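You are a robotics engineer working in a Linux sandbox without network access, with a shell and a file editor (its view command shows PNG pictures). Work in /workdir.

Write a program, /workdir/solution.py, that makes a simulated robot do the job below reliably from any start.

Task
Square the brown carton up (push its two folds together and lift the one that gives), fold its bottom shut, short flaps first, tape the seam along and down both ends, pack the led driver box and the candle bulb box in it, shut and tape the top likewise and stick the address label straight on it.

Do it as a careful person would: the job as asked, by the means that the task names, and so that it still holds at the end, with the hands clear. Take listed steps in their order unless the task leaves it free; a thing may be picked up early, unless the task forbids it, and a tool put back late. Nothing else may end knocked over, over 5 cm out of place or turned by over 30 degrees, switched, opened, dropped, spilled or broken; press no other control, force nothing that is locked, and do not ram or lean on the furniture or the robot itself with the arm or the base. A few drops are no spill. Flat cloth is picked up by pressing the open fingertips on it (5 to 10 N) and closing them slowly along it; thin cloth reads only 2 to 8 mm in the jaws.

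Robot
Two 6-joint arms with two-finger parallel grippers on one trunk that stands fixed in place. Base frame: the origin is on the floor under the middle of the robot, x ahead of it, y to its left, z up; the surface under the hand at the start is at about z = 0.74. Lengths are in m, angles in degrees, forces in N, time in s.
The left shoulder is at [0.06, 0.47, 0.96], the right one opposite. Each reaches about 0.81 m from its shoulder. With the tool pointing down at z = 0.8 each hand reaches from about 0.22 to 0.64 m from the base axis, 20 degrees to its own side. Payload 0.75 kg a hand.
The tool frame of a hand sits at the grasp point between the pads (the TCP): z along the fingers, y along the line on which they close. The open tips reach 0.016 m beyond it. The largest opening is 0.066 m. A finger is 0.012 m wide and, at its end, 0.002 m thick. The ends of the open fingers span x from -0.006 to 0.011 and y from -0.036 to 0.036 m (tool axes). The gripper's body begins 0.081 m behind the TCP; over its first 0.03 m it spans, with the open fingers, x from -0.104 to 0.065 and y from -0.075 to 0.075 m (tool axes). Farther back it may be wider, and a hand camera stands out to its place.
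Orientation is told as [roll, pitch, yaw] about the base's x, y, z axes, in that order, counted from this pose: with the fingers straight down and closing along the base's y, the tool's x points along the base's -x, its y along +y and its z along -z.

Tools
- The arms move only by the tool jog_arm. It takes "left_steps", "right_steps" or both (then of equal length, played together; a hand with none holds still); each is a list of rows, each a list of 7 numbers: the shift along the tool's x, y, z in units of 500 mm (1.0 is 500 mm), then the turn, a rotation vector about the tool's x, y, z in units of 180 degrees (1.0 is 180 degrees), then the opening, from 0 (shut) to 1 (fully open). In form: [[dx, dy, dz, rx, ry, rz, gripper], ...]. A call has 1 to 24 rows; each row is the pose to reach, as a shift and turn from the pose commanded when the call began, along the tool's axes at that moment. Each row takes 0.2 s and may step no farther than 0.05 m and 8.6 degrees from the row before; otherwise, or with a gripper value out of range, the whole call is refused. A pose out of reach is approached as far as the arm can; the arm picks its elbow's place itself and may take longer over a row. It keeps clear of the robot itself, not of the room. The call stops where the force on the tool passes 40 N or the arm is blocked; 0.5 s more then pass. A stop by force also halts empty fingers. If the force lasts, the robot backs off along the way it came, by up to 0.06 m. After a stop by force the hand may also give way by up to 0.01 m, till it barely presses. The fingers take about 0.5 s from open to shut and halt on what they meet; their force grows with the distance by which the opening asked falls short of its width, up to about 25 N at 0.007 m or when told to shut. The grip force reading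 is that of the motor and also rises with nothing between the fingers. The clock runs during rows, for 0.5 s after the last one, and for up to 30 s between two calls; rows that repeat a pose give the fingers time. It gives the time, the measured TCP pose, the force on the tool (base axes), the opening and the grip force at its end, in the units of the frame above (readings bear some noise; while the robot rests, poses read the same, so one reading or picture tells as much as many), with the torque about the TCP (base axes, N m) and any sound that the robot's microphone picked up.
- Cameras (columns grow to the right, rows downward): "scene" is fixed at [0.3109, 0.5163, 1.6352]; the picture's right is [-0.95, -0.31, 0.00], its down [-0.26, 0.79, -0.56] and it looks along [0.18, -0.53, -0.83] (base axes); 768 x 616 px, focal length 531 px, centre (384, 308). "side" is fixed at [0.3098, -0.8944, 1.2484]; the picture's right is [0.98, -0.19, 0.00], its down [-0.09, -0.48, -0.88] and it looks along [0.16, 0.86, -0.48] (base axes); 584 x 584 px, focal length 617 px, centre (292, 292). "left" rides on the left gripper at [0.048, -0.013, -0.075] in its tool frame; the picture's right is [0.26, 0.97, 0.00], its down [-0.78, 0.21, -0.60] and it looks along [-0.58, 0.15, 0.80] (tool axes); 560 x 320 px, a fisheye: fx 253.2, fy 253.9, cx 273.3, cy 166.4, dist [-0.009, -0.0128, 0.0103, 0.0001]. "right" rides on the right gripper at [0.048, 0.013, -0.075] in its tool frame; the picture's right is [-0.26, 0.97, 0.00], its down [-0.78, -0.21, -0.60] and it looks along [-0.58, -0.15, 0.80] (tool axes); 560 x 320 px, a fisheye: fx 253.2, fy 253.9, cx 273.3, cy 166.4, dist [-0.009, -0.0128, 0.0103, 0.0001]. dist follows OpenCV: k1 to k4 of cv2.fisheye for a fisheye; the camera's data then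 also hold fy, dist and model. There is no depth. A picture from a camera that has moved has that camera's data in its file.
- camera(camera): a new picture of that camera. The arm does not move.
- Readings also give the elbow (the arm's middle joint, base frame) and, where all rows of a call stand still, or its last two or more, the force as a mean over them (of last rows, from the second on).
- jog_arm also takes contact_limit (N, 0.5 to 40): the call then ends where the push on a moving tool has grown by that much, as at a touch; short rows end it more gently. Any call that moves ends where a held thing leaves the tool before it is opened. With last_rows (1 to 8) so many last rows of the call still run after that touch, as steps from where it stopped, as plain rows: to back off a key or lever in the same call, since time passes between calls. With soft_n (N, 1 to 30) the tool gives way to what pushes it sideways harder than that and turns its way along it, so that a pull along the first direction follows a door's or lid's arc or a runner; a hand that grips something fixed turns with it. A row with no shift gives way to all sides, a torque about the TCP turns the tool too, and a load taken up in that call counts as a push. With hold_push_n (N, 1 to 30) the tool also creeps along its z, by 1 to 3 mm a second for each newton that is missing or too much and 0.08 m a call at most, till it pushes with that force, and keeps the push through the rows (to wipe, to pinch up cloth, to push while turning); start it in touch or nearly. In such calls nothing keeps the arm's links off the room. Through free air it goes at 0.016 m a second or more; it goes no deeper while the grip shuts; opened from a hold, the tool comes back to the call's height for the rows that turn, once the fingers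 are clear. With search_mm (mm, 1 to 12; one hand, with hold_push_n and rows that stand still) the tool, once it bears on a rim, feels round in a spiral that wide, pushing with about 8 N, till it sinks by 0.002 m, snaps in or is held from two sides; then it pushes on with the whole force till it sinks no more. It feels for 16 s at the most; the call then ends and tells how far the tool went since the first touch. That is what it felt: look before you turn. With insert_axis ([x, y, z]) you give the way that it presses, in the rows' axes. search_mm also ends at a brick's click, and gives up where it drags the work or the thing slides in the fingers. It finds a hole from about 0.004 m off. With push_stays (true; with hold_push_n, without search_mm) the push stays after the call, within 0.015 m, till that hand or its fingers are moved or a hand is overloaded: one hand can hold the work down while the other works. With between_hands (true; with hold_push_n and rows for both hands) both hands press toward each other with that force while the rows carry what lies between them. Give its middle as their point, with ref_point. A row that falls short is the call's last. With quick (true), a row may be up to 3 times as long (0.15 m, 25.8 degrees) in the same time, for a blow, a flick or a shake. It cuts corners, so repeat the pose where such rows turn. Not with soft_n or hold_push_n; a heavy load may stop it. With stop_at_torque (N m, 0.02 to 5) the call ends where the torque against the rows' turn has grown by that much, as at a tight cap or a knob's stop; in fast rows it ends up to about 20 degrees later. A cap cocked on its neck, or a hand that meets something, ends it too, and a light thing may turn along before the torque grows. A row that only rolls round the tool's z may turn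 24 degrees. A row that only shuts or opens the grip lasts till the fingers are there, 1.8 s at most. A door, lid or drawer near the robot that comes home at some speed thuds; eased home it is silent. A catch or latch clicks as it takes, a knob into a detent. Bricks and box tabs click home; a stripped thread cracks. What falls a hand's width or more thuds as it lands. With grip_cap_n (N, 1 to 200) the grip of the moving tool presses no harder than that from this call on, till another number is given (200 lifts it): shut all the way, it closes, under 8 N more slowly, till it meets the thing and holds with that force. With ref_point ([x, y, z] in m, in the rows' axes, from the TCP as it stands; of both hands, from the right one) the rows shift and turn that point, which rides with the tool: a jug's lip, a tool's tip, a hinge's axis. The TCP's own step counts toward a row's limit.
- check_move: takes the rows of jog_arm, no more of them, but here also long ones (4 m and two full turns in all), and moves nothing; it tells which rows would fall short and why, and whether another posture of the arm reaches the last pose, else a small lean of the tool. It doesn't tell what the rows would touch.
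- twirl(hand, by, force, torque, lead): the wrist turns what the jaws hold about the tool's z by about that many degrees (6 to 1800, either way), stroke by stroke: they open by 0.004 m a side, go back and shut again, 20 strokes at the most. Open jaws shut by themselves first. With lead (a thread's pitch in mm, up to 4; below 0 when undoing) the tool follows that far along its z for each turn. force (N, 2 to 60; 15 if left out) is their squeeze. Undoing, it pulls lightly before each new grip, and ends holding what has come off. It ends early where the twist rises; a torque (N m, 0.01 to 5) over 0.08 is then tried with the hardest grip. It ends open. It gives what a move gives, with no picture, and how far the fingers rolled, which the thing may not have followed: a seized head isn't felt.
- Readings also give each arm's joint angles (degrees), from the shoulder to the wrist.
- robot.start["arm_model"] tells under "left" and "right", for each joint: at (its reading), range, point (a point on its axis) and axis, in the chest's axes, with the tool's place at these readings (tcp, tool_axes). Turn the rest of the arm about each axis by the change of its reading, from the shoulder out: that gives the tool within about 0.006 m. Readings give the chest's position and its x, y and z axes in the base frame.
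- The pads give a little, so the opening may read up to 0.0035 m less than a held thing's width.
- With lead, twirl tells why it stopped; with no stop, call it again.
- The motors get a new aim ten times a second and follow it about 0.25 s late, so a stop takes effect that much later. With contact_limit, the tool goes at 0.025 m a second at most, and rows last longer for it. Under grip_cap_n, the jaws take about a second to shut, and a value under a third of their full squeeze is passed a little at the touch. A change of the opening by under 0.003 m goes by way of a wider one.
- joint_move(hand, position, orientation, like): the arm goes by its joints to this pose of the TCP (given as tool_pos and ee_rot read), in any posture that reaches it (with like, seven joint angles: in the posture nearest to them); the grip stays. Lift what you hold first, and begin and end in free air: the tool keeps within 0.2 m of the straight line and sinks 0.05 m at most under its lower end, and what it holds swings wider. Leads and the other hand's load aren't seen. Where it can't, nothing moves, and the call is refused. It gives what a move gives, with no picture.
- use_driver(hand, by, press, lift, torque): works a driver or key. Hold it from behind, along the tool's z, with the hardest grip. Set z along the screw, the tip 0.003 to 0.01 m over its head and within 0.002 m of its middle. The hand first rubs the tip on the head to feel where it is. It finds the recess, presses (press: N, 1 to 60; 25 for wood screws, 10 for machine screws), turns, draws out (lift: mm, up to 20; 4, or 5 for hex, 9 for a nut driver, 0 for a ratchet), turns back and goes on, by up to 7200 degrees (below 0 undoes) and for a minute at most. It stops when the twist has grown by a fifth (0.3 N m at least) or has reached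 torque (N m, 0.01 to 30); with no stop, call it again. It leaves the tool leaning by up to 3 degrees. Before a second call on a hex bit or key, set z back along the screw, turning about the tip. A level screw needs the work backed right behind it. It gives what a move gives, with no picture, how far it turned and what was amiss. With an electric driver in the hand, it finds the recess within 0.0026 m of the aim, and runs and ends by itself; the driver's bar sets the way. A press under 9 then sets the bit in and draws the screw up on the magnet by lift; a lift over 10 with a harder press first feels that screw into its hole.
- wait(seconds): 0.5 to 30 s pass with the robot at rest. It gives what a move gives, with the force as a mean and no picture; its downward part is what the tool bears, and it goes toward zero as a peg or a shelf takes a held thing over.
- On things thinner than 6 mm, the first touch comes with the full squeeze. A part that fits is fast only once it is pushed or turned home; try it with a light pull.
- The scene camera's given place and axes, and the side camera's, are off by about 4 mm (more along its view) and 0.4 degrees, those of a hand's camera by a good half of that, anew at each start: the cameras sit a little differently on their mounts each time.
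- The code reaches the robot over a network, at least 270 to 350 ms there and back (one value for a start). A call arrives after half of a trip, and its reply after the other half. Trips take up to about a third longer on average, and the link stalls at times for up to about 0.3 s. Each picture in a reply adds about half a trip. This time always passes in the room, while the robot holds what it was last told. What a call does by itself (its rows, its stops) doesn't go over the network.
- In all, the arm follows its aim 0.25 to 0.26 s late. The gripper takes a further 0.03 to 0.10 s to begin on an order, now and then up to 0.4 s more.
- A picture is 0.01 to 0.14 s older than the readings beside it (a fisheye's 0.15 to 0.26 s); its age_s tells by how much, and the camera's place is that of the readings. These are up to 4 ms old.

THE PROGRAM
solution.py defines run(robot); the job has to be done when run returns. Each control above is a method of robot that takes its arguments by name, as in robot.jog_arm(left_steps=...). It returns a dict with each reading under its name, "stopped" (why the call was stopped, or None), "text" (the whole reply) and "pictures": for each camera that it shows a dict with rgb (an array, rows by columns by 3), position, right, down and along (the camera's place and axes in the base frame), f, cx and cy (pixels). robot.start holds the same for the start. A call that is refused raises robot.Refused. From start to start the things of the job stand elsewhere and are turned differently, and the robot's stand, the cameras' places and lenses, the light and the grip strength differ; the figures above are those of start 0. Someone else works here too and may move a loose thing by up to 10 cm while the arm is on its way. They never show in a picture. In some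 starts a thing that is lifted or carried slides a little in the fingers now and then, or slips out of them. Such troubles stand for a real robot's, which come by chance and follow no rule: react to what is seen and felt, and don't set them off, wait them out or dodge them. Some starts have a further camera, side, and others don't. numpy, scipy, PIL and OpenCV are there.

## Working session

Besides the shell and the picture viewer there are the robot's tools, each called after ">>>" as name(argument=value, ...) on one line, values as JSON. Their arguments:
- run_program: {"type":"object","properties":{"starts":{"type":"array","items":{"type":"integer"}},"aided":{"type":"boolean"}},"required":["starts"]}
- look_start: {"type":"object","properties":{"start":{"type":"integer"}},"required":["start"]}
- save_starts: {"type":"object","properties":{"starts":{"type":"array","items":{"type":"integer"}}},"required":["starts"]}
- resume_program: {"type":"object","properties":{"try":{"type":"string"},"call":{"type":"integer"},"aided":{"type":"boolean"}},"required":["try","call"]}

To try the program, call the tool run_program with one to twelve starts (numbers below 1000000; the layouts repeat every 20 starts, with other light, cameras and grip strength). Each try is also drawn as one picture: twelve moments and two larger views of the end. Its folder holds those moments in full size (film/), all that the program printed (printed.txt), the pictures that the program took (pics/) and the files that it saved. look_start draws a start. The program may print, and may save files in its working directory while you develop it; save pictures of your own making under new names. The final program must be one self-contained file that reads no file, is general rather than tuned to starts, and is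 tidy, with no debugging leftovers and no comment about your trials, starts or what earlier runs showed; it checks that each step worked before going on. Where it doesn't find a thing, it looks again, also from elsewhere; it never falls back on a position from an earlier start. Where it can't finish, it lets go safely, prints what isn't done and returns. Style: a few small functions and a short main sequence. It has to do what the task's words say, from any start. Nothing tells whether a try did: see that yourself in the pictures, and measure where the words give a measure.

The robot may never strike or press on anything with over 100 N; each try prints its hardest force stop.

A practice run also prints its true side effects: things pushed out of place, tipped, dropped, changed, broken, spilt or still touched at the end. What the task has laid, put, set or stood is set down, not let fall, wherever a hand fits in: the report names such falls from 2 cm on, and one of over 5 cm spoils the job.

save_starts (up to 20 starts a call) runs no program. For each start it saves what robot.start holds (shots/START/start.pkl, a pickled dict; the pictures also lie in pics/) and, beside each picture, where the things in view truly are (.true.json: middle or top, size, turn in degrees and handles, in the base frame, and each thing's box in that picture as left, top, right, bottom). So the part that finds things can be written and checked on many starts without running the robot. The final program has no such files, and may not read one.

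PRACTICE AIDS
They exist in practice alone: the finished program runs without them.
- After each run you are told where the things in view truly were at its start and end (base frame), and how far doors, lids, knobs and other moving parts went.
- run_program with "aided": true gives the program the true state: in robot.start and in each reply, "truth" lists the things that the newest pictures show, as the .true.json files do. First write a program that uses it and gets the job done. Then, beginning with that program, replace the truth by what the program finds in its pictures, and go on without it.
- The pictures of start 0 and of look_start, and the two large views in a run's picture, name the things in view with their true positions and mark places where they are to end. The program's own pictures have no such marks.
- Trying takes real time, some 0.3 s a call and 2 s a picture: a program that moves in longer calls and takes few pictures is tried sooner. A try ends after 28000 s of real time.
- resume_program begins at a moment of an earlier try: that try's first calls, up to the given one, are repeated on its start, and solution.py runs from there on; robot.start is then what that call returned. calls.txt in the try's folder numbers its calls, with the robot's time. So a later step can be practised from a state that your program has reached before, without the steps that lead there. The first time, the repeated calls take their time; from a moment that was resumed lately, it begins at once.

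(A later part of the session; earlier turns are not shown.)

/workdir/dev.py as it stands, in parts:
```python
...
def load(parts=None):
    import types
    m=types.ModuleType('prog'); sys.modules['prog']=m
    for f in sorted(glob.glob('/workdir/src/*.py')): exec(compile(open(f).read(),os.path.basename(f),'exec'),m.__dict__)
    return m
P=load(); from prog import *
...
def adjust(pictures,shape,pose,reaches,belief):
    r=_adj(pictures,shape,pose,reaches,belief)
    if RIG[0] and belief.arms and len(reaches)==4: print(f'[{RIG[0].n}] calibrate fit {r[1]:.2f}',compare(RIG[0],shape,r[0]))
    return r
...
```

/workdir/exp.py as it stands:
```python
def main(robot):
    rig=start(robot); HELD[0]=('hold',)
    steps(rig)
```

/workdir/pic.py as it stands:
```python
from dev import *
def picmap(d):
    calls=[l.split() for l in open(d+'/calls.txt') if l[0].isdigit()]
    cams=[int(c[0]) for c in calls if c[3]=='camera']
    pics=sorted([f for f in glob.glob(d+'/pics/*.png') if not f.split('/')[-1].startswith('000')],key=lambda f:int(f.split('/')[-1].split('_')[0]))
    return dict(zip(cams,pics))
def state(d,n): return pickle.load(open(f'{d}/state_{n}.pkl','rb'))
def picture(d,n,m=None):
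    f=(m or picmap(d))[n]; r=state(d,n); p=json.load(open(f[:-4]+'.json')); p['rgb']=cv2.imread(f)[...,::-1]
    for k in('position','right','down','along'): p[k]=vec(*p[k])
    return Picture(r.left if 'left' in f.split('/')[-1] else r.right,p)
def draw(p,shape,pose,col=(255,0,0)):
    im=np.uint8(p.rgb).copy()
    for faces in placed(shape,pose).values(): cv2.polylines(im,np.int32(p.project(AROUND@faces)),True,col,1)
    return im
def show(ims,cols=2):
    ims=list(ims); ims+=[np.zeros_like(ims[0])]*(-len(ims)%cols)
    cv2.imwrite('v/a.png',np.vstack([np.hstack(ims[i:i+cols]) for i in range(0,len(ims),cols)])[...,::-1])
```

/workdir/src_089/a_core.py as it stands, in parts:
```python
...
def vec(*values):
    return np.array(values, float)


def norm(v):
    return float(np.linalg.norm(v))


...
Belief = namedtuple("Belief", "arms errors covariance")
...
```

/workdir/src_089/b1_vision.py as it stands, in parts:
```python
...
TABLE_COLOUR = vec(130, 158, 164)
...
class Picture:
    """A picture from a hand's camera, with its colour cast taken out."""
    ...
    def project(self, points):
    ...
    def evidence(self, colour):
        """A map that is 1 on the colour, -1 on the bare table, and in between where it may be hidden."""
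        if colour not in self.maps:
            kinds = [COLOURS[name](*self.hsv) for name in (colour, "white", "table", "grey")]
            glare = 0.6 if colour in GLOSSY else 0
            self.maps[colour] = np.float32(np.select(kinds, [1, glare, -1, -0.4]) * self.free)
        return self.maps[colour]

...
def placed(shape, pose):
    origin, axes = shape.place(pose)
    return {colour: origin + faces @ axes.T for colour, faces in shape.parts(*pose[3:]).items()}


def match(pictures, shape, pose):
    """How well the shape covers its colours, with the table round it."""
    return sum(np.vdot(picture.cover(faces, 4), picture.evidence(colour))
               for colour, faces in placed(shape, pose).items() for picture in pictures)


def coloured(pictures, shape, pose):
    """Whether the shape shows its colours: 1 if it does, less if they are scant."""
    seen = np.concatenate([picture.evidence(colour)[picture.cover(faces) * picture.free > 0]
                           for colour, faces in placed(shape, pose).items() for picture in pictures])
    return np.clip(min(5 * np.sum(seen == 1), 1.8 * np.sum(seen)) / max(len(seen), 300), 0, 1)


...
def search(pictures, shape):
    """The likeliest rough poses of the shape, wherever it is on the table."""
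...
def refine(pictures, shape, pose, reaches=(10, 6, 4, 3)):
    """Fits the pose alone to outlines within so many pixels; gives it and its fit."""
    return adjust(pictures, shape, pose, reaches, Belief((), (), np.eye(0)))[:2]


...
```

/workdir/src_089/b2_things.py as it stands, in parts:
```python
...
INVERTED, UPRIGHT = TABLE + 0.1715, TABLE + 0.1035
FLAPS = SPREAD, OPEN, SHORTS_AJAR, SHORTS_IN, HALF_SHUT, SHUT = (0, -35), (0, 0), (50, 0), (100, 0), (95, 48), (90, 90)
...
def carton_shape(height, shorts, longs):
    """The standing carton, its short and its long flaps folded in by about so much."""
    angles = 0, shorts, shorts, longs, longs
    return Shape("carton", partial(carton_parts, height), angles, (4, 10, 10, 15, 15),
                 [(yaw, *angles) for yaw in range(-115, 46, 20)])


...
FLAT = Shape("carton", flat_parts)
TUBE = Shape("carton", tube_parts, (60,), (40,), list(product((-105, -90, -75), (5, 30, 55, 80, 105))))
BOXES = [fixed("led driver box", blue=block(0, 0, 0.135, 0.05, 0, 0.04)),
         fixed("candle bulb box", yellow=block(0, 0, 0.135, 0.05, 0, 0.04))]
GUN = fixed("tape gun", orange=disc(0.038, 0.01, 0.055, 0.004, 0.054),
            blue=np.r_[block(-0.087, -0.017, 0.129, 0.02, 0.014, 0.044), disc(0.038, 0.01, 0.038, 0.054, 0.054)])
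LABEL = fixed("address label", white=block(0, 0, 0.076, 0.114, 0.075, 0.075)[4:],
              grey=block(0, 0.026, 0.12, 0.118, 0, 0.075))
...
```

>>> save_starts(starts=[220,221,222,223,224,225,226,227,228,229,230,231,232,233,234,235,236,237,238,239])

```text
shots/220: start.pkl, pics/000_scene.true.json, pics/000_right.true.json, pics/000_left.true.json, pics/000_side.true.json
shots/221: start.pkl, pics/000_scene.true.json, pics/000_right.true.json, pics/000_left.true.json, pics/000_side.true.json
shots/222: start.pkl, pics/000_scene.true.json, pics/000_right.true.json, pics/000_left.true.json, pics/000_side.true.json
shots/223: start.pkl, pics/000_scene.true.json, pics/000_right.true.json, pics/000_left.true.json, pics/000_side.true.json
shots/224: start.pkl, pics/000_scene.true.json, pics/000_right.true.json, pics/000_left.true.json, pics/000_side.true.json
shots/225: start.pkl, pics/000_scene.true.json, pics/000_right.true.json, pics/000_left.true.json, pics/000_side.true.json
shots/226: start.pkl, pics/000_scene.true.json, pics/000_right.true.json, pics/000_left.true.json, pics/000_side.true.json
shots/227: start.pkl, pics/000_scene.true.json, pics/000_right.true.json, pics/000_left.true.json, pics/000_side.true.json
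shots/228: start.pkl, pics/000_scene.true.json, pics/000_right.true.json, pics/000_left.true.json, pics/000_side.true.json
shots/229: start.pkl, pics/000_scene.true.json, pics/000_right.true.json, pics/000_left.true.json, pics/000_side.true.json
shots/230: start.pkl, pics/000_scene.true.json, pics/000_right.true.json, pics/000_left.true.json, pics/000_side.true.json
shots/231: start.pkl, pics/000_scene.true.json, pics/000_right.true.json, pics/000_left.true.json, pics/000_side.true.json
shots/232: start.pkl, pics/000_scene.true.json, pics/000_right.true.json, pics/000_left.true.json, pics/000_side.true.json
shots/233: start.pkl, pics/000_scene.true.json, pics/000_right.true.json, pics/000_left.true.json, pics/000_side.true.json
shots/234: start.pkl, pics/000_scene.true.json, pics/000_right.true.json, pics/000_left.true.json, pics/000_side.true.json
shots/235: start.pkl, pics/000_scene.true.json, pics/000_right.true.json, pics/000_left.true.json, pics/000_side.true.json
shots/236: start.pkl, pics/000_scene.true.json, pics/000_right.true.json, pics/000_left.true.json, pics/000_side.true.json
shots/237: start.pkl, pics/000_scene.true.json, pics/000_right.true.json, pics/000_left.true.json, pics/000_side.true.json
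shots/238: start.pkl, pics/000_scene.true.json, pics/000_right.true.json, pics/000_left.true.json, pics/000_side.true.json
shots/239: start.pkl, pics/000_scene.true.json, pics/000_right.true.json, pics/000_left.true.json, pics/000_side.true.json
```

>>> save_starts(starts=[240,241,242,243,244,245,246,247,248,249,250,251,252,253,254,255,256,257,258,259])

```text
shots/240: start.pkl, pics/000_scene.true.json, pics/000_right.true.json, pics/000_left.true.json, pics/000_side.true.json
shots/241: start.pkl, pics/000_scene.true.json, pics/000_right.true.json, pics/000_left.true.json, pics/000_side.true.json
shots/242: start.pkl, pics/000_scene.true.json, pics/000_right.true.json, pics/000_left.true.json, pics/000_side.true.json
shots/243: start.pkl, pics/000_scene.true.json, pics/000_right.true.json, pics/000_left.true.json, pics/000_side.true.json
shots/244: start.pkl, pics/000_scene.true.json, pics/000_right.true.json, pics/000_left.true.json, pics/000_side.true.json
shots/245: start.pkl, pics/000_scene.true.json, pics/000_right.true.json, pics/000_left.true.json, pics/000_side.true.json
shots/246: start.pkl, pics/000_scene.true.json, pics/000_right.true.json, pics/000_left.true.json, pics/000_side.true.json
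shots/247: start.pkl, pics/000_scene.true.json, pics/000_right.true.json, pics/000_left.true.json, pics/000_side.true.json
shots/248: start.pkl, pics/000_scene.true.json, pics/000_right.true.json, pics/000_left.true.json, pics/000_side.true.json
shots/249: start.pkl, pics/000_scene.true.json, pics/000_right.true.json, pics/000_left.true.json, pics/000_side.true.json
shots/250: start.pkl, pics/000_scene.true.json, pics/000_right.true.json, pics/000_left.true.json, pics/000_side.true.json
shots/251: start.pkl, pics/000_scene.true.json, pics/000_right.true.json, pics/000_left.true.json, pics/000_side.true.json
shots/252: start.pkl, pics/000_scene.true.json, pics/000_right.true.json, pics/000_left.true.json, pics/000_side.true.json
shots/253: start.pkl, pics/000_scene.true.json, pics/000_right.true.json, pics/000_left.true.json, pics/000_side.true.json
shots/254: start.pkl, pics/000_scene.true.json, pics/000_right.true.json, pics/000_left.true.json, pics/000_side.true.json
shots/255: start.pkl, pics/000_scene.true.json, pics/000_right.true.json, pics/000_left.true.json, pics/000_side.true.json
shots/256: start.pkl, pics/000_scene.true.json, pics/000_right.true.json, pics/000_left.true.json, pics/000_side.true.json
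shots/257: start.pkl, pics/000_scene.true.json, pics/000_right.true.json, pics/000_left.true.json, pics/000_side.true.json
shots/258: start.pkl, pics/000_scene.true.json, pics/000_right.true.json, pics/000_left.true.json, pics/000_side.true.json
shots/259: start.pkl, pics/000_scene.true.json, pics/000_right.true.json, pics/000_left.true.json, pics/000_side.true.json
```

>>> save_starts(starts=[260,261,262,263,264,265,266,267,268,269,270,271,272,273,274,275,276,277,278,279])

```text
shots/260: start.pkl, pics/000_scene.true.json, pics/000_right.true.json, pics/000_left.true.json, pics/000_side.true.json
shots/261: start.pkl, pics/000_scene.true.json, pics/000_right.true.json, pics/000_left.true.json, pics/000_side.true.json
shots/262: start.pkl, pics/000_scene.true.json, pics/000_right.true.json, pics/000_left.true.json, pics/000_side.true.json
shots/263: start.pkl, pics/000_scene.true.json, pics/000_right.true.json, pics/000_left.true.json, pics/000_side.true.json
shots/264: start.pkl, pics/000_scene.true.json, pics/000_right.true.json, pics/000_left.true.json, pics/000_side.true.json
shots/265: start.pkl, pics/000_scene.true.json, pics/000_right.true.json, pics/000_left.true.json, pics/000_side.true.json
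shots/266: start.pkl, pics/000_scene.true.json, pics/000_right.true.json, pics/000_left.true.json, pics/000_side.true.json
shots/267: start.pkl, pics/000_scene.true.json, pics/000_right.true.json, pics/000_left.true.json, pics/000_side.true.json
shots/268: start.pkl, pics/000_scene.true.json, pics/000_right.true.json, pics/000_left.true.json, pics/000_side.true.json
shots/269: start.pkl, pics/000_scene.true.json, pics/000_right.true.json, pics/000_left.true.json, pics/000_side.true.json
shots/270: start.pkl, pics/000_scene.true.json, pics/000_right.true.json, pics/000_left.true.json, pics/000_side.true.json
shots/271: start.pkl, pics/000_scene.true.json, pics/000_right.true.json, pics/000_left.true.json, pics/000_side.true.json
shots/272: start.pkl, pics/000_scene.true.json, pics/000_right.true.json, pics/000_left.true.json, pics/000_side.true.json
shots/273: start.pkl, pics/000_scene.true.json, pics/000_right.true.json, pics/000_left.true.json, pics/000_side.true.json
shots/274: start.pkl, pics/000_scene.true.json, pics/000_right.true.json, pics/000_left.true.json, pics/000_side.true.json
shots/275: start.pkl, pics/000_scene.true.json, pics/000_right.true.json, pics/000_left.true.json, pics/000_side.true.json
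shots/276: start.pkl, pics/000_scene.true.json, pics/000_right.true.json, pics/000_left.true.json, pics/000_side.true.json
shots/277: start.pkl, pics/000_scene.true.json, pics/000_right.true.json, pics/000_left.true.json, pics/000_side.true.json
shots/278: start.pkl, pics/000_scene.true.json, pics/000_right.true.json, pics/000_left.true.json, pics/000_side.true.json
shots/279: start.pkl, pics/000_scene.true.json, pics/000_right.true.json, pics/000_left.true.json, pics/000_side.true.json
```

>>> save_starts(starts=[280,281,282,283,284,285,286,287,288,289,290,291,292,293,294,295,296,297,298,299])

```text
shots/280: start.pkl, pics/000_scene.true.json, pics/000_right.true.json, pics/000_left.true.json, pics/000_side.true.json
shots/281: start.pkl, pics/000_scene.true.json, pics/000_right.true.json, pics/000_left.true.json, pics/000_side.true.json
shots/282: start.pkl, pics/000_scene.true.json, pics/000_right.true.json, pics/000_left.true.json, pics/000_side.true.json
shots/283: start.pkl, pics/000_scene.true.json, pics/000_right.true.json, pics/000_left.true.json, pics/000_side.true.json
shots/284: start.pkl, pics/000_scene.true.json, pics/000_right.true.json, pics/000_left.true.json, pics/000_side.true.json
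shots/285: start.pkl, pics/000_scene.true.json, pics/000_right.true.json, pics/000_left.true.json, pics/000_side.true.json
shots/286: start.pkl, pics/000_scene.true.json, pics/000_right.true.json, pics/000_left.true.json, pics/000_side.true.json
shots/287: start.pkl, pics/000_scene.true.json, pics/000_right.true.json, pics/000_left.true.json, pics/000_side.true.json
shots/288: start.pkl, pics/000_scene.true.json, pics/000_right.true.json, pics/000_left.true.json, pics/000_side.true.json
shots/289: start.pkl, pics/000_scene.true.json, pics/000_right.true.json, pics/000_left.true.json, pics/000_side.true.json
shots/290: start.pkl, pics/000_scene.true.json, pics/000_right.true.json, pics/000_left.true.json, pics/000_side.true.json
shots/291: start.pkl, pics/000_scene.true.json, pics/000_right.true.json, pics/000_left.true.json, pics/000_side.true.json
shots/292: start.pkl, pics/000_scene.true.json, pics/000_right.true.json, pics/000_left.true.json, pics/000_side.true.json
shots/293: start.pkl, pics/000_scene.true.json, pics/000_right.true.json, pics/000_left.true.json, pics/000_side.true.json
shots/294: start.pkl, pics/000_scene.true.json, pics/000_right.true.json, pics/000_left.true.json, pics/000_side.true.json
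shots/295: start.pkl, pics/000_scene.true.json, pics/000_right.true.json, pics/000_left.true.json, pics/000_side.true.json
shots/296: start.pkl, pics/000_scene.true.json, pics/000_right.true.json, pics/000_left.true.json, pics/000_side.true.json
shots/297: start.pkl, pics/000_scene.true.json, pics/000_right.true.json, pics/000_left.true.json, pics/000_side.true.json
shots/298: start.pkl, pics/000_scene.true.json, pics/000_right.true.json, pics/000_left.true.json, pics/000_side.true.json
shots/299: start.pkl, pics/000_scene.true.json, pics/000_right.true.json, pics/000_left.true.json, pics/000_side.true.json
```

```bash
cd /workdir && cat > expo.py <<'E'
import glob,cv2,numpy as np,re,pickle
S={}
for f in glob.glob('shots/*/pics/000_left.png')+sorted(glob.glob('runs/*_start*/pics/000_left.png')):
    s=int(re.search(r'(?:shots/|_start)(\d+)',f)[1]); S.setdefault(s,f)
out=[]
for s,f in S.items():
    row=[s]
    for cam in('left','right'):
        im=cv2.imread(f.replace('left',cam))
        if im is None: row+=[np.zeros(3),0,0];continue
        rgb=cv2.GaussianBlur(np.float32(im[...,::-1]),(0,0),0.8); r,g,b=np.moveaxis(rgb,2,0)
        t=rgb[(r<0.93*g)&(b>0.9*g)&(b<1.16*g)&(g>70)]
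        row+=[np.median(t,0) if len(t) else np.zeros(3),np.percentile(t[:,1],90) if len(t) else 0,len(t)]
    out.append(row)
pickle.dump(out,open('EXPO.pkl','wb'))
cams=sorted([(r[i+1],r[0],n,r[i],r[i+2]) for r in out for i,n in((1,'L'),(4,'R'))],key=lambda x:x[0])
f=lambda c:'%d%s p90=%d med%s n%dk'%(c[1],c[2],c[0],np.int32(c[3]).tolist(),c[4]/1000)
print(len(out),np.percentile([c[0] for c in cams],[0,1,5,25,50,75,90,95,99,100]))
print('\n'.join(map(f,cams[:10]+cams[-22:])))
for k,name in((0,'R/G'),(2,'B/G')):
    z=sorted(cams,key=lambda c:c[3][k]/c[3][1]); print(name,[('%d%s'%c[1:3],round(float(c[3][k]/c[3][1]),2)) for c in z[:5]+z[-5:]])
E
python3 expo.py
```

```text
152 [137.72134399 154.4319986  166.04937286 184.53211212 199.40068817
 214.12960815 229.90105896 238.66513901 253.34119049 254.93156433]
102R p90=137 med[92, 122, 132] n69k
263R p90=147 med[106, 136, 140] n67k
265L p90=152 med[107, 140, 148] n60k
251R p90=154 med[115, 142, 140] n62k
212R p90=156 med[103, 130, 132] n63k
2R p90=161 med[117, 152, 158] n80k
248R p90=162 med[121, 148, 152] n70k
239R p90=162 med[119, 152, 156] n69k
264R p90=163 med[110, 140, 143] n68k
33R p90=164 med[112, 138, 141] n63k
281L p90=234 med[154, 190, 197] n59k
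225L p90=235 med[171, 209, 212] n62k
32L p90=235 med[174, 212, 209] n56k
100L p90=237 med[161, 205, 211] n56k
257L p90=238 med[159, 196, 195] n62k
103L p90=238 med[157, 199, 204] n62k
228L p90=238 med[167, 202, 202] n63k
200L p90=242 med[165, 203, 202] n55k
243L p90=242 med[162, 207, 210] n62k
40L p90=242 med[158, 203, 207] n54k
57L p90=244 med[170, 216, 226] n58k
292L p90=244 med[181, 216, 215] n58k
3L p90=245 med[162, 205, 211] n56k
272L p90=245 med[168, 209, 214] n54k
111L p90=247 med[165, 210, 214] n54k
209L p90=247 med[162, 221, 241] n54k
216L p90=247 med[170, 207, 207] n61k
217L p90=252 med[167, 212, 219] n62k
226L p90=253 med[162, 216, 235] n60k
288R p90=253 med[183, 229, 234] n67k
218L p90=253 med[166, 208, 210] n59k
109L p90=254 med[207, 252, 250] n43k
R/G [('8R', 0.73), ('230R', 0.73), ('209L', 0.73), ('226L', 0.75), ('29L', 0.75), ('1R', 0.87), ('235R', 0.87), ('59R', 0.87), ('282R', 0.88), ('254R', 0.88)]
B/G [('235R', 0.91), ('282R', 0.95), ('7R', 0.96), ('215R', 0.96), ('266R', 0.96), ('259L', 1.07), ('102L', 1.08), ('102R', 1.08), ('226L', 1.09), ('209L', 1.09)]
```

```bash
cd /workdir && python3 - <<'E'
from pic import *
d='runs/090_start102'
m=picmap(d); C={int(l.split()[0]):l.split() for l in open(d+'/calls.txt') if l[0].isdigit()}
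print([(n,f.split('/')[-1][:-4],C[n][1]) for n,f in m.items() if 330<n<480])
E
```

```text
[(336, '386_left', '897.3'), (337, '387_right', '897.8'), (340, '390_right', '906.4'), (342, '393_left', '911.0'), (343, '394_right', '911.5'), (345, '396_right', '918.8'), (349, '400_right', '931.3'), (361, '413_left', '969.0'), (362, '414_right', '969.6'), (365, '417_right', '978.1'), (373, '425_left', '991.1'), (374, '426_right', '991.6'), (376, '428_right', '998.8'), (378, '430_right', '1001.1'), (380, '432_right', '1003.7'), (382, '434_right', '1007.6'), (384, '437_right', '1013.3'), (386, '439_right', '1017.4'), (394, '447_left', '1032.5'), (395, '448_right', '1033.0'), (398, '451_right', '1041.3'), (406, '459_left', '1054.4'), (407, '460_right', '1054.9'), (409, '462_right', '1062.0'), (411, '464_right', '1064.3'), (413, '467_right', '1067.0'), (415, '469_right', '1071.0'), (417, '471_right', '1076.6'), (419, '473_right', '1080.7'), (427, '481_left', '1095.7'), (428, '482_right', '1096.2'), (431, '485_right', '1104.4'), (433, '487_left', '1108.8'), (434, '488_right', '1109.3'), (442, '497_left', '1135.1'), (443, '498_right', '1135.6'), (464, '520_left', '1188.9'), (465, '521_right', '1189.5'), (467, '523_right', '1193.7'), (469, '525_left', '1197.1'), (470, '526_right', '1197.6')]
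```

View /workdir/runs/090_start102/film.png

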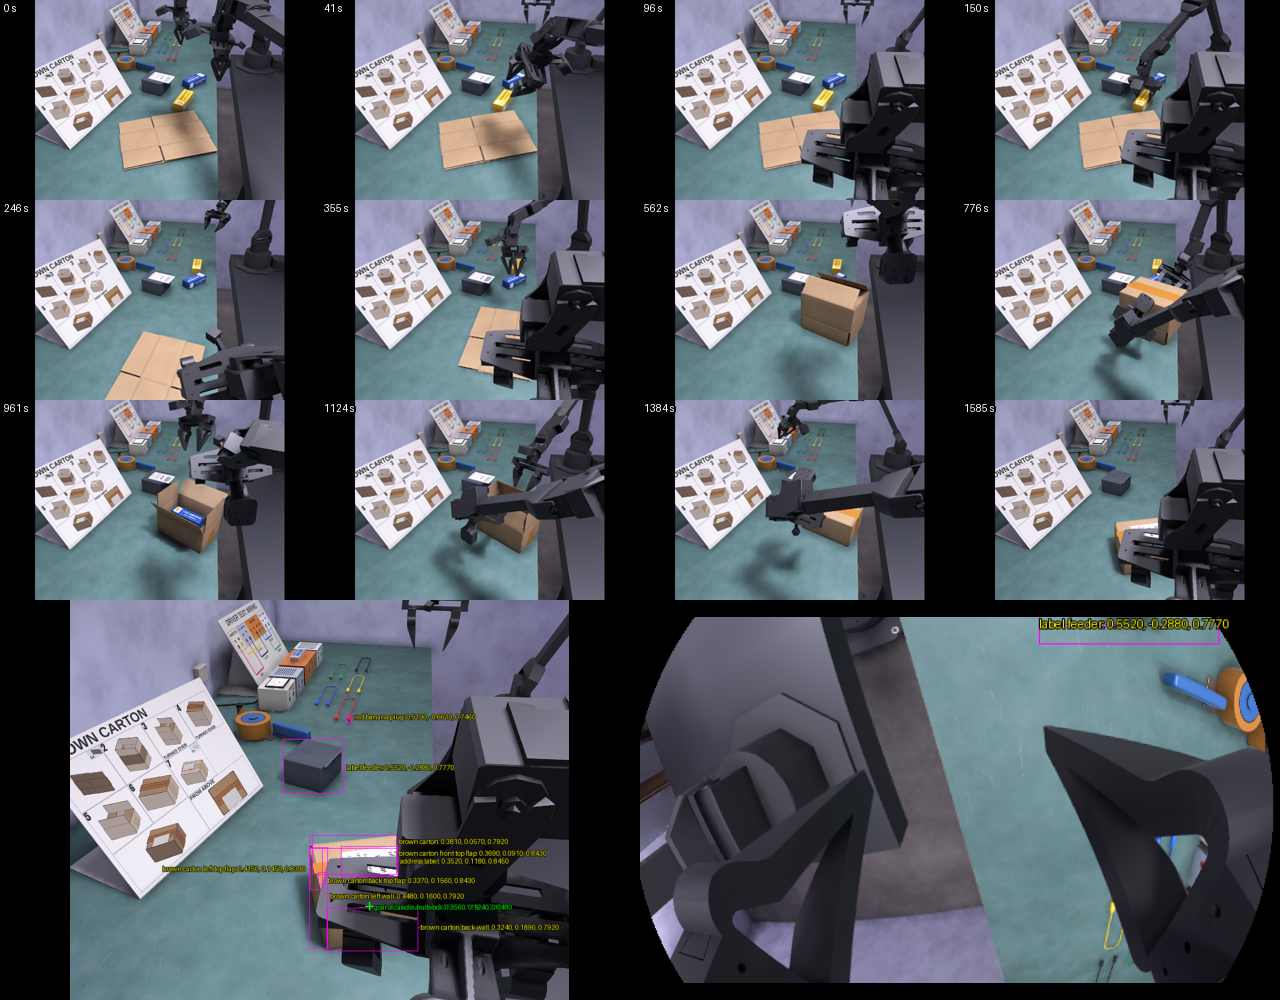

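```bash
cd /workdir && cat > raw.py <<'E'
from pic import *
class A0:
    side=-1; joints=np.zeros(6)
    def __init__(s,side): s.side=side
    def forward(s,q): return np.zeros(3),np.eye(3)
def rawpic(f):
    p=json.load(open(f[:-4]+'.json')); p['rgb']=cv2.imread(f)[...,::-1]
    for k in('position','right','down','along'): p[k]=vec(*p[k])
    a=A0(1 if 'left' in f.split('/')[-1] else -1); a.errors=np.zeros(12)
    return Picture(a,p)
def tintmap(p,col):
    im=np.uint8(p.rgb).copy(); e=p.evidence(col); im[e>0.9]=(255,0,255); return im
E
python3 - <<'E'
from raw import *
d='runs/090_start102/pics/'
ims=[]
for f in('417','451','485'):
    p=rawpic(d+f+'_right.png'); ims+=[np.uint8(p.rgb),tintmap(p,'yellow')]
show(ims)
E
```

```text
(no output)
```

View /workdir/v/a.png

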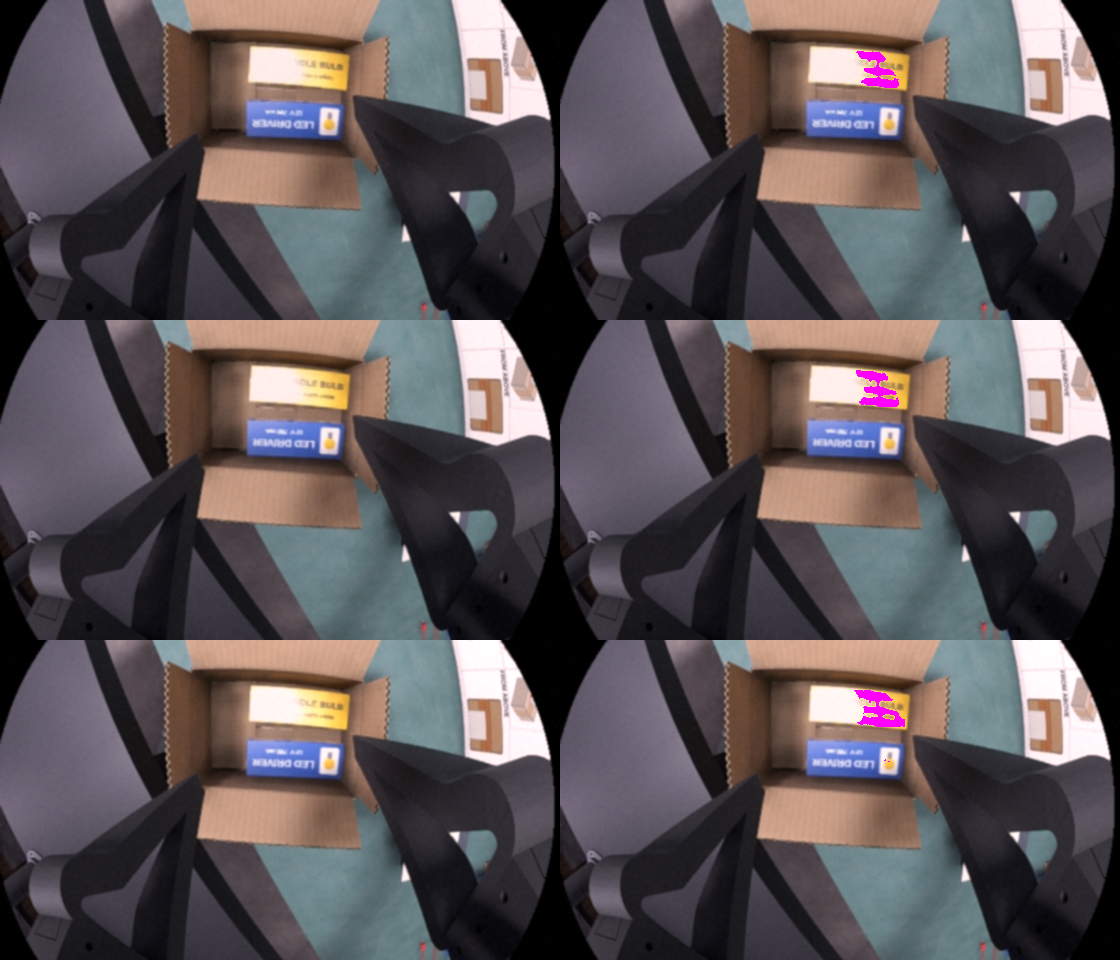

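```bash
cd /workdir && python3 - <<'E'
from pic import *
for s,a,b in((110,170,270),(111,400,470)):
    d=f'runs/090_start{s}'
    m=picmap(d); C={int(l.split()[0]):l.split() for l in open(d+'/calls.txt') if l[0].isdigit()}
    print(s,' '.join('%d:%s@%d'%(n,f.split('/')[-1][:-4],float(C[n][1])) for n,f in m.items() if a<n<b))
    print(sorted(os.listdir(d+'/film')))
E
head -5 runs/090_start110/calls.txt
```

```text
110 171:209_left@476 172:210_right@476 187:227_left@512 188:228_right@513 190:230_left@517 191:231_right@517 196:236_left@537 197:237_right@538 201:242_left@554 202:243_right@555 206:248_left@571 207:249_right@572 211:253_left@591 212:254_right@591 220:263_left@604 221:264_right@605 235:279_left@644 236:280_right@644 245:290_left@668 246:291_right@669 248:293_left@674 249:294_right@674 251:296_left@678 252:297_right@679 264:310_left@713 265:311_right@713 267:313_left@717 268:314_right@717
['00_0s.png', '01_56s.png', '02_99s.png', '03_177s.png', '04_256s.png', '05_408s.png', '06_568s.png', '07_825s.png', '08_965s.png', '09_1193s.png', '10_1401s.png', '11_1673s.png']
111 405:459_left@1077 406:460_right@1078 414:469_left@1104 415:470_right@1104 436:492_left@1159 437:493_right@1160 439:495_right@1164 441:497_left@1168 442:498_right@1168 454:510_left@1205 455:511_right@1206 464:521_right@1235 467:524_right@1244
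['00_0s.png', '01_40s.png', '02_95s.png', '03_150s.png', '04_245s.png', '05_350s.png', '06_547s.png', '07_762s.png', '08_942s.png', '09_1101s.png', '10_1359s.png', '11_1534s.png']
1 4.4 s jog_arm
2 5.5 s joint_move
3 6.5 s joint_move
4 9.1 s jog_arm
5 9.5 s camera
```

View /workdir/runs/090_start110/film.png

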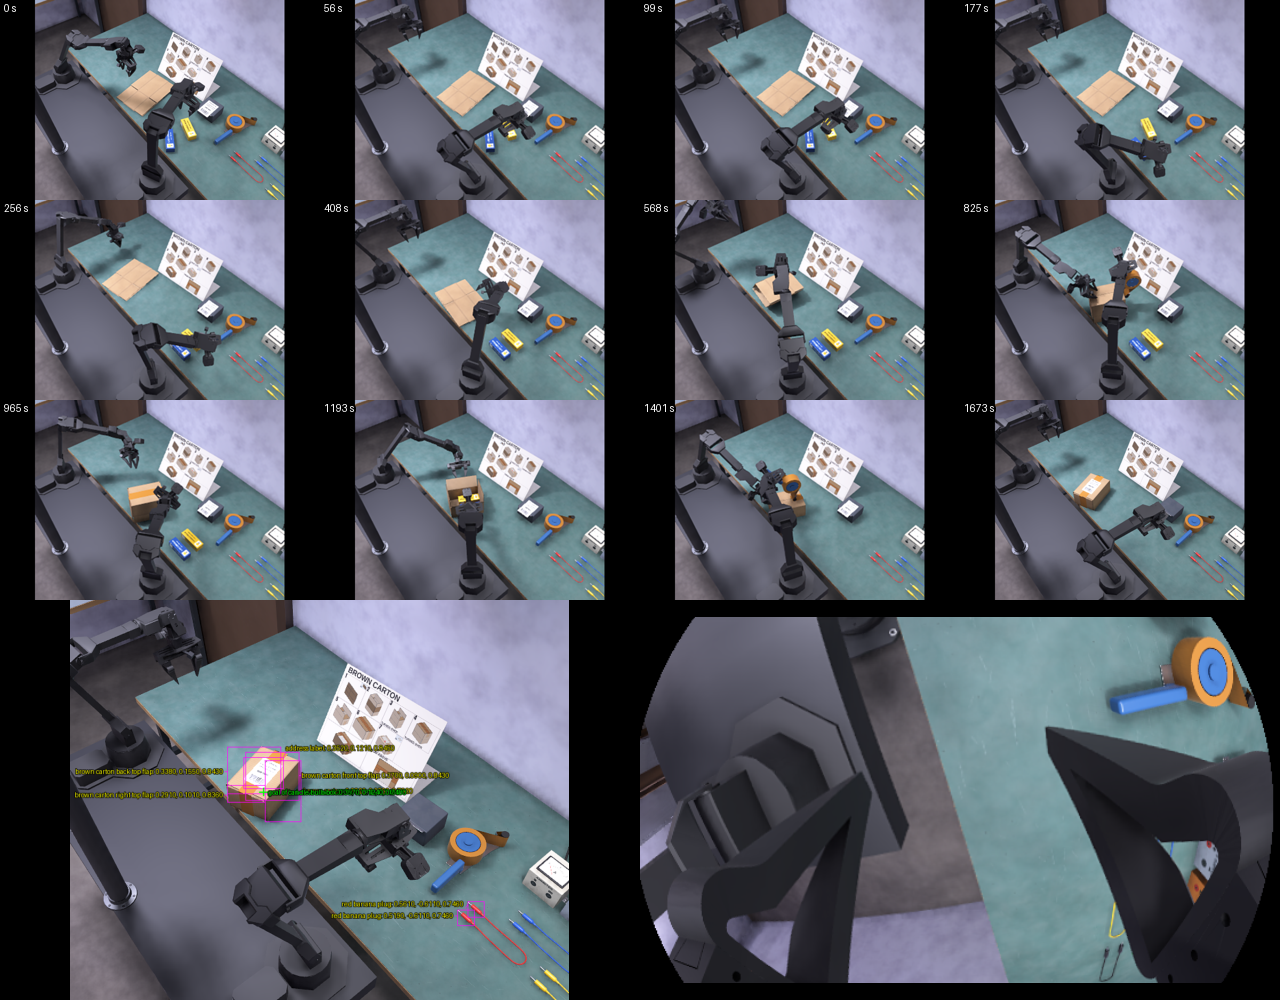

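```bash
cd /workdir && sed -n 155,188p runs/090_start110/calls.txt | awk '{printf "%s:%s:%s ", $1,$2,$4}'; python3 - <<'E'
from raw import *
d='runs/090_start110/pics/'
show([cv2.imread(d+f+'.png')[...,::-1] for f in('209_left','210_right','227_left','228_right')])
E
cat stub.py; sed -n 90,140p dev.py
```

```text
155:436.3:camera 156:439.4:jog_arm 157:439.7:camera 158:440.4:camera 159:447.1:jog_arm 160:449.3:jog_arm 161:450.8:jog_arm 162:452.3:jog_arm 163:454.1:jog_arm 164:455.8:jog_arm 165:457.8:jog_arm 166:463.6:jog_arm 167:465.8:jog_arm 168:468.2:jog_arm 169:473.9:jog_arm 170:475.8:jog_arm 171:476.3:camera 172:476.9:camera 173:483.3:jog_arm 174:485.0:jog_arm 175:486.6:jog_arm 176:488.1:jog_arm 177:493.2:jog_arm 178:495.3:jog_arm 179:497.2:jog_arm 180:499.0:jog_arm 181:501.8:jog_arm 182:503.4:jog_arm 183:505.1:jog_arm 184:507.1:jog_arm 185:511.1:jog_arm 186:512.2:joint_move 187:512.7:camera 188:513.3:camera import sys; sys.path.insert(0,'/workdir')
from dev import *
def run(robot):
    try:
        exec(open('/workdir/exp.py').read(),globals()); main(robot)
    except Exception: print(traceback.format_exc()[-900:])
        rig=Rig(robot); rig.n=0; rig.saved=0; rig.truth={}; rig.shown={}; 
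        if offs:
            for a in rig.arms: a.errors[:6]=OFFS[offs][a.name]; a.restart()
    note(rig,robot.start); return rig
# ---- truth
def t_theta(T):
    for k in('left','right'):
        if f'brown carton {k} wall' in T: return T[f'brown carton {k} wall']['now']
    return 180-T['brown carton back wall']['now']
def flat_of(T):
    c=T['brown carton inside']; u=heading(c['yaw']); return Thing(at_height(c.get('centre') or c['top'],TABLE)+0.0445*left_of(u)+0.07*u,u)
def t_flat(rig):
    return flat_of(rig.truth)
def t_tube(rig):
    c=rig.truth['brown carton']; return Tube(at_height(c['centre'],TABLE),heading(c['yaw']),t_theta(rig.tr))
TCarton=namedtuple('TCarton','centre u skew shorts longs')
def t_carton(rig,height):
    T=rig.truth; end='bottom' if height>0.88 else 'top'; F={k:T[f'brown carton {k} {end} flap'] for k in('left','right','front','back')}
    p={k:vec(*f['pivot']) for k,f in F.items()}; c=np.mean(list(p.values()),0); u=unit(at_height(np.cross(p['front']-p['back'],Z),0))
    a=vec(*F['front']['axis']); u=unit(at_height(p['left']-p['right'],0)); u=u*np.sign(u@vec(1,-1,0))
    sh=sorted(('left','right'),key=lambda k:p[k]@u); lo=sorted(('front','back'),key=lambda k:-p[k]@left_of(u))
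    return TCarton(at_height(c,height),u,t_theta(T)-90,vec(*[F[k]['now'] for k in sh]),vec(*[F[k]['now'] for k in lo]))
def t_thing(rig,name):
    t=rig.truth[name]; return Thing(vec(*t['centre']),heading(t['yaw']))
# ---- logging of the real perception
_photo=P.photograph
def photograph(rig,arm):
    p=_photo(rig,arm); save(rig); return p
P.photograph=photograph
def truth_pose(rig,shape,n):
    T=rig.truth
    if shape is FLAT: t=flat_of(T); return vec(*t.centre[:2]*1e3,yaw_of(t.u))
    if shape.name=='carton' and n==4: c=T['brown carton']; return vec(*vec(*c['centre'][:2])*1e3,c['yaw'],t_theta(T))
    if shape.name=='carton':
        h=INVERTED if len(shape.parts(*shape.angles)['card'])==8 else UPRIGHT; t=t_carton(rig,h); return vec(*t.centre[:2]*1e3,yaw_of(t.u),t.skew,*t.shorts,*t.longs)
    t=T[{'tape gun':'blue tape gun'}.get(shape.name,shape.name)]; return vec(*vec(*t['centre'][:2])*1e3,t['yaw'])
def compare(rig,shape,pose):
    try: t=truth_pose(rig,shape,len(pose))
    except Exception: return 'at %s'%pose.round().astype(int).tolist()
    e=pose[:3]-t[:3]; e[2]=wrap(e[2],180); return 'true %s err %s'%(t.round().astype(int).tolist(),e.round().astype(int).tolist())+(' ang %s'%pose[3:].round().astype(int).tolist() if len(pose)>3 else '')
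RIG=[None]
_rec=P.recognise
def recognise(pictures,shape):
    pose,fit=_rec(pictures,shape)
    if RIG[0]: print(f'[{RIG[0].n}] see {shape.name[:6]} fit {fit:.2f}',compare(RIG[0],shape,pose))
    return pose,fit
P.recognise=recognise
_ref=P.refine
def refine(pictures,shape,pose,*a):
    pose,fit=_ref(pictures,shape,pose,*a); who=sys._getframe(1).f_code.co_name
    if RIG[0] and who=='confirm': print(f'[{RIG[0].n}] {who} fit {fit:.2f}',compare(RIG[0],shape,pose))
```

View /workdir/v/a.png

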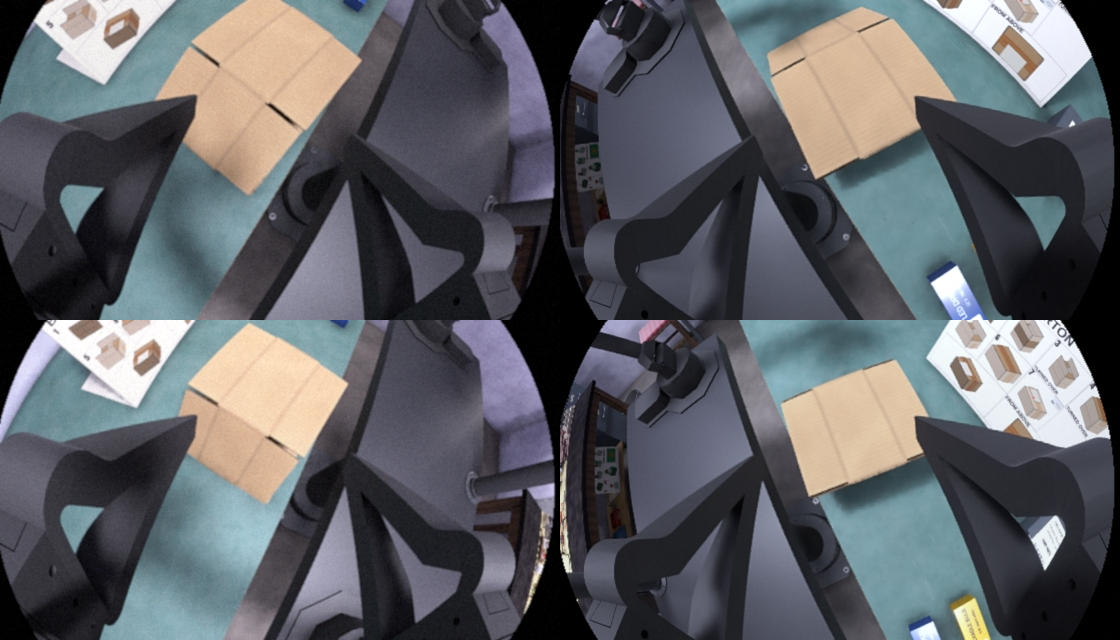

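```bash
cd /workdir && sed -n 140,175p dev.py; cat > vt.py <<'E'
"""vision margins: refit every logged sighting from its true pose under changed pictures"""
from pic import *
import re,collections,multiprocessing as mp
def events(d):
    m=picmap(d); out=[]
    for l in open(d+'/log.txt'):
        g=re.match(r'\[(\d+)\] see (\w+ ?\w*) fit ([\d.]+) true (\[.*?\]) err (\[.*?\])',l)
        if not g or float(g[3])<0.5: continue
        n=int(g[1]); t=vec(*eval(g[4])); e=vec(*eval(g[5]))
        if n<50 or np.abs(e).max()>12: continue
        out.append((d,n,g[2].strip(),t,e,[k for k in(n-1,n) if k in m],float(g[3])))
    return out
def shape_of(ev):
    d,n,name,t,e,ns,f=ev
    if name=='carton':
        if len(t)==3: return 'flat',FLAT
        if len(t)==4: return 'tube',TUBE
        h=INVERTED if state(d,n).truth['brown carton']['centre'][2]>0.83 else UPRIGHT
        fl=min(FLAPS,key=lambda a:abs(a[0]-t[4:6].mean())+abs(a[1]-t[6:8].mean())); return 'stand',carton_shape(h,*fl)
    return name,{'led dr':BOXES[0],'candle':BOXES[1],'tape g':GUN,'addres':LABEL}[name]
def load(d,n,m,gain):
    f=m[n]; r=state(d,n); p=json.load(open(f[:-4]+'.json')); im=cv2.imread(f)[...,::-1]
    p['rgb']=np.uint8(np.minimum(im*gain(im),255))
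    for k in('position','right','down','along'): p[k]=vec(*p[k])
    return Picture(r.left if 'left' in f.split('/')[-1] else r.right,p)
def level(im):
    r,g,b=np.moveaxis(np.float32(im),2,0); t=g[(r<0.93*g)&(b>0.9*g)&(b<1.16*g)&(g>70)]; return np.median(t) if len(t) else 160
TC=P.TABLE_COLOUR.copy()
MODES={'as is':(lambda im:1.0,1),'x1.2':(lambda im:1.2,1),'x1.35':(lambda im:1.35,1),'x0.75':(lambda im:0.75,1),
 'R+6':(lambda im:1.0,vec(1.06,1,1)),'R-6':(lambda im:1.0,vec(0.94,1,1)),'B+5':(lambda im:1.0,vec(1,1,1.05)),'B-5':(lambda im:1.0,vec(1,1,0.95))}
def one(ev):
    d,n,name,t,e,ns,f=ev; kind,sh=shape_of(ev); m=picmap(d); res={}
    for k in USE:
        gain,cast=MODES[k]; P.TABLE_COLOUR=TC*cast
        pics=[load(d,i,m,gain) for i in ns]; st=t.copy(); st[:3]+=e
        pose,fit=P.adjust(pics,sh,st,(10,6,4,3),Belief((),(),np.eye(0)))[:2]; res[k]=(fit,norm((pose-st)[:2]))
    return kind,d[-3:],n,res
if __name__=='__main__':
    USE=sys.argv[3].split(',') if len(sys.argv)>3 else list(MODES)
    evs=[e for pat in sys.argv[1].split(',') for d in sorted(glob.glob('runs/'+pat)) for e in events(d)][::int(sys.argv[2])]
    R=mp.Pool(2).map(one,evs); pickle.dump(R,open('VT.pkl','wb'))
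    TH={'flat':.65,'tube':.72,'stand':.76,'addres':.5}
    for kind in sorted({r[0] for r in R}):
        rs=[r for r in R if r[0]==kind]
        print('%-7s n%3d'%(kind,len(rs)),' | '.join('%s %.2f/%d/%.0f'%(k,np.percentile([r[3][k][0] for r in rs],10),sum(r[3][k][0]<TH.get(kind,.7) for r in rs),np.percentile([r[3][k][1] for r in rs],90)) for k in USE))
E
time python3 vt.py '089_start*' 2
```

```text
    if RIG[0] and who=='confirm': print(f'[{RIG[0].n}] {who} fit {fit:.2f}',compare(RIG[0],shape,pose))
    return pose,fit
P.refine=refine
_adj=P.adjust
def adjust(pictures,shape,pose,reaches,belief):
    r=_adj(pictures,shape,pose,reaches,belief)
    if RIG[0] and belief.arms and len(reaches)==4: print(f'[{RIG[0].n}] calibrate fit {r[1]:.2f}',compare(RIG[0],shape,r[0]))
    return r
P.adjust=adjust
def steps(rig,first=0,last=99,tries=True):
    RIG[0]=rig
    for i,s in list(enumerate(P.STEPS))[first:last+1]:
        print(f'[{rig.n}] == {i} {s[0]}  t={rig.last.get("time",0):.0f}'); save(rig)
        if not P.attempt(rig,*s): print('FAILED',s[0]); return
    rest(rig,*rig.arms); print('DONE t=%.0f'%rig.last['time'])
def resume(robot,*runs):
    """the state of one of the runs that fits the moment resumed from"""
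    t=robot.start['time']; q=vec(*robot.start.get('right_joint angles',[0]*7)); best=[]
    for r in runs:
        for d in glob.glob(f'/workdir/runs/{r}*'):
            for l in open(d+'/calls.txt'):
                w=l.split(); f=f'{d}/state_{w[0]}.pkl'
                if w[0].isdigit() and abs(float(w[1])-t)<1.5 and os.path.exists(f): best.append((norm(vec(*pickle.load(open(f,'rb')).last['right_joint angles'])-q)+abs(float(w[1])-t),f))
    rig=start(robot,min(best)[1]); print('from',min(best)); RIG[0]=rig; return rigmultiprocessing.pool.RemoteTraceback: 
"""
Traceback (most recent call last):
  File "/workdir/vt.py", line 36, in one
    pose,fit=P.adjust(pics,sh,st,(10,6,4,3),Belief((),(),np.eye(0)))[:2]; res[k]=(fit,norm((pose-st)[:2]))
             ~~~~~~~~^^^^^^^^^^^^^^^^^^^^^^^^^^^^^^^^^^^^^^^^^^^^^^^
  File "/workdir/dev.py", line 145, in adjust
    r=_adj(pictures,shape,pose,reaches,belief)
  File "b1_vision.py", line 176, in adjust
  File "b1_vision.py", line 167, in misses
ValueError: need at least one array to concatenate
"""

The above exception was the direct cause of the following exception:

Traceback (most recent call last):
  File "/workdir/vt.py", line 41, in <module>
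    R=mp.Pool(2).map(one,evs); pickle.dump(R,open('VT.pkl','wb'))
ValueError: need at least one array to concatenate

real	0m44.194s
user	0m51.195s
sys	0m3.056s
```

```bash
cd /workdir && sed -i 's/if n<50 or np.abs(e).max()>12: continue/if n<50 or n not in m or np.abs(e).max()>12: continue/' vt.py && export OMP_NUM_THREADS=1 OPENBLAS_NUM_THREADS=1 && time python3 vt.py '089_start*' 2
```

```text
addres  n  8 as is 0.72/0/1 | x1.2 0.39/5/1 | x1.35 0.35/7/2 | x0.75 0.78/0/1 | R+6 0.72/0/1 | R-6 0.58/0/1 | B+5 0.66/0/1 | B-5 0.70/0/1
candle  n 22 as is 0.84/0/1 | x1.2 0.86/1/1 | x1.35 0.70/3/1 | x0.75 0.83/0/1 | R+6 0.78/1/1 | R-6 0.87/0/1 | B+5 0.85/1/1 | B-5 0.82/0/1
flat    n 59 as is 0.91/0/1 | x1.2 0.12/17/2 | x1.35 0.03/30/3 | x0.75 0.91/0/1 | R+6 0.91/0/1 | R-6 0.91/1/1 | B+5 0.92/0/1 | B-5 0.90/0/1
led dr  n 16 as is 0.86/0/1 | x1.2 0.94/0/1 | x1.35 0.75/2/1 | x0.75 0.86/0/1 | R+6 0.87/0/1 | R-6 0.88/0/0 | B+5 0.70/2/1 | B-5 0.85/0/1
stand   n157 as is 0.87/0/1 | x1.2 0.87/3/1 | x1.35 0.82/12/1 | x0.75 0.85/0/1 | R+6 0.87/0/1 | R-6 0.87/0/1 | B+5 0.87/0/1 | B-5 0.86/0/1
tape g  n 13 as is 0.92/0/0 | x1.2 0.92/0/1 | x1.35 0.45/3/1 | x0.75 0.92/0/0 | R+6 0.91/0/0 | R-6 0.92/0/0 | B+5 0.92/0/0 | B-5 0.91/0/0
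tube    n 17 as is 0.78/1/1 | x1.2 0.76/1/1 | x1.35 0.71/2/1 | x0.75 0.76/1/1 | R+6 0.76/1/1 | R-6 0.78/1/1 | B+5 0.77/1/1 | B-5 0.78/1/1
real	1m45.108s
user	1m54.446s
sys	0m7.933s
```

```bash
cd /workdir && cat > vv.py <<'E'
from vt import *
def view(kind,mode,k=6,pat='089',crop=150):
    R=sorted([r for r in pickle.load(open('VT.pkl','rb')) if r[0]==kind],key=lambda r:r[3][mode][0])[:k]; ims=[]
    for r in R:
        d=[x for x in glob.glob(f'runs/{pat}_start*') if x[-3:]==r[1]][0]; ev=[e for e in events(d) if e[1]==r[2]][0]; sh=shape_of(ev)[1]
        gain,cast=MODES[mode]; P.TABLE_COLOUR=TC*cast; p=load(d,r[2],picmap(d),gain); st=ev[3].copy(); st[:3]+=ev[4]
        pose,fit=P.refine([p],sh,st); print(kind,r[1:3],'%.2f'%fit,'col %.2f'%coloured([p],sh,pose),'lvl',level(np.uint8(p.rgb)))
        c=np.int32(np.concatenate([p.project(f).reshape(-1,2) for f in placed(sh,pose).values()]).mean(0)); c=np.clip(c,crop//2,(560-crop//2,320-crop//2))
        cut=lambda im:cv2.resize(im[c[1]-crop//2:c[1]+crop//2,c[0]-crop//2:c[0]+crop//2],(220,220))
        ev_=np.uint8(np.clip(np.stack([(p.evidence(col)+1)*127 for col in (list(placed(sh,pose))*3)[:3]],2),0,255))
        ims+=[cut(np.uint8(p.rgb)),cut(ev_)]
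    return ims
E
python3 - <<'E'
from vv import *
show(view('addres','x1.2',3)+view('tape g','x1.35',3,crop=220)+view('candle','x1.35',3)+view('led dr','x1.35',2)+view('led dr','B+5',1),6)
E
```

```text
addres ('t57', 444) 0.39 col 0.70 lvl 185.0
addres ('t57', 552) 0.39 col 0.68 lvl 196.0
addres ('t59', 519) 0.40 col 0.70 lvl 185.0
tape g ('t43', 256) 0.26 col 0.29 lvl 217.0
tape g ('t47', 494) 0.43 col 0.48 lvl 224.0
tape g ('t29', 252) 0.53 col 0.58 lvl 214.0
candle ('t47', 64) 0.41 col 0.41 lvl 253.0
candle ('t29', 64) 0.62 col 0.74 lvl 226.0
candle ('t32', 80) 0.69 col 0.69 lvl 214.0
led dr ('t57', 60) 0.18 col 0.31 lvl 247.0
led dr ('t57', 64) 0.69 col 0.74 lvl 237.0
led dr ('t47', 358) 0.63 col 1.00 lvl 178.0
```

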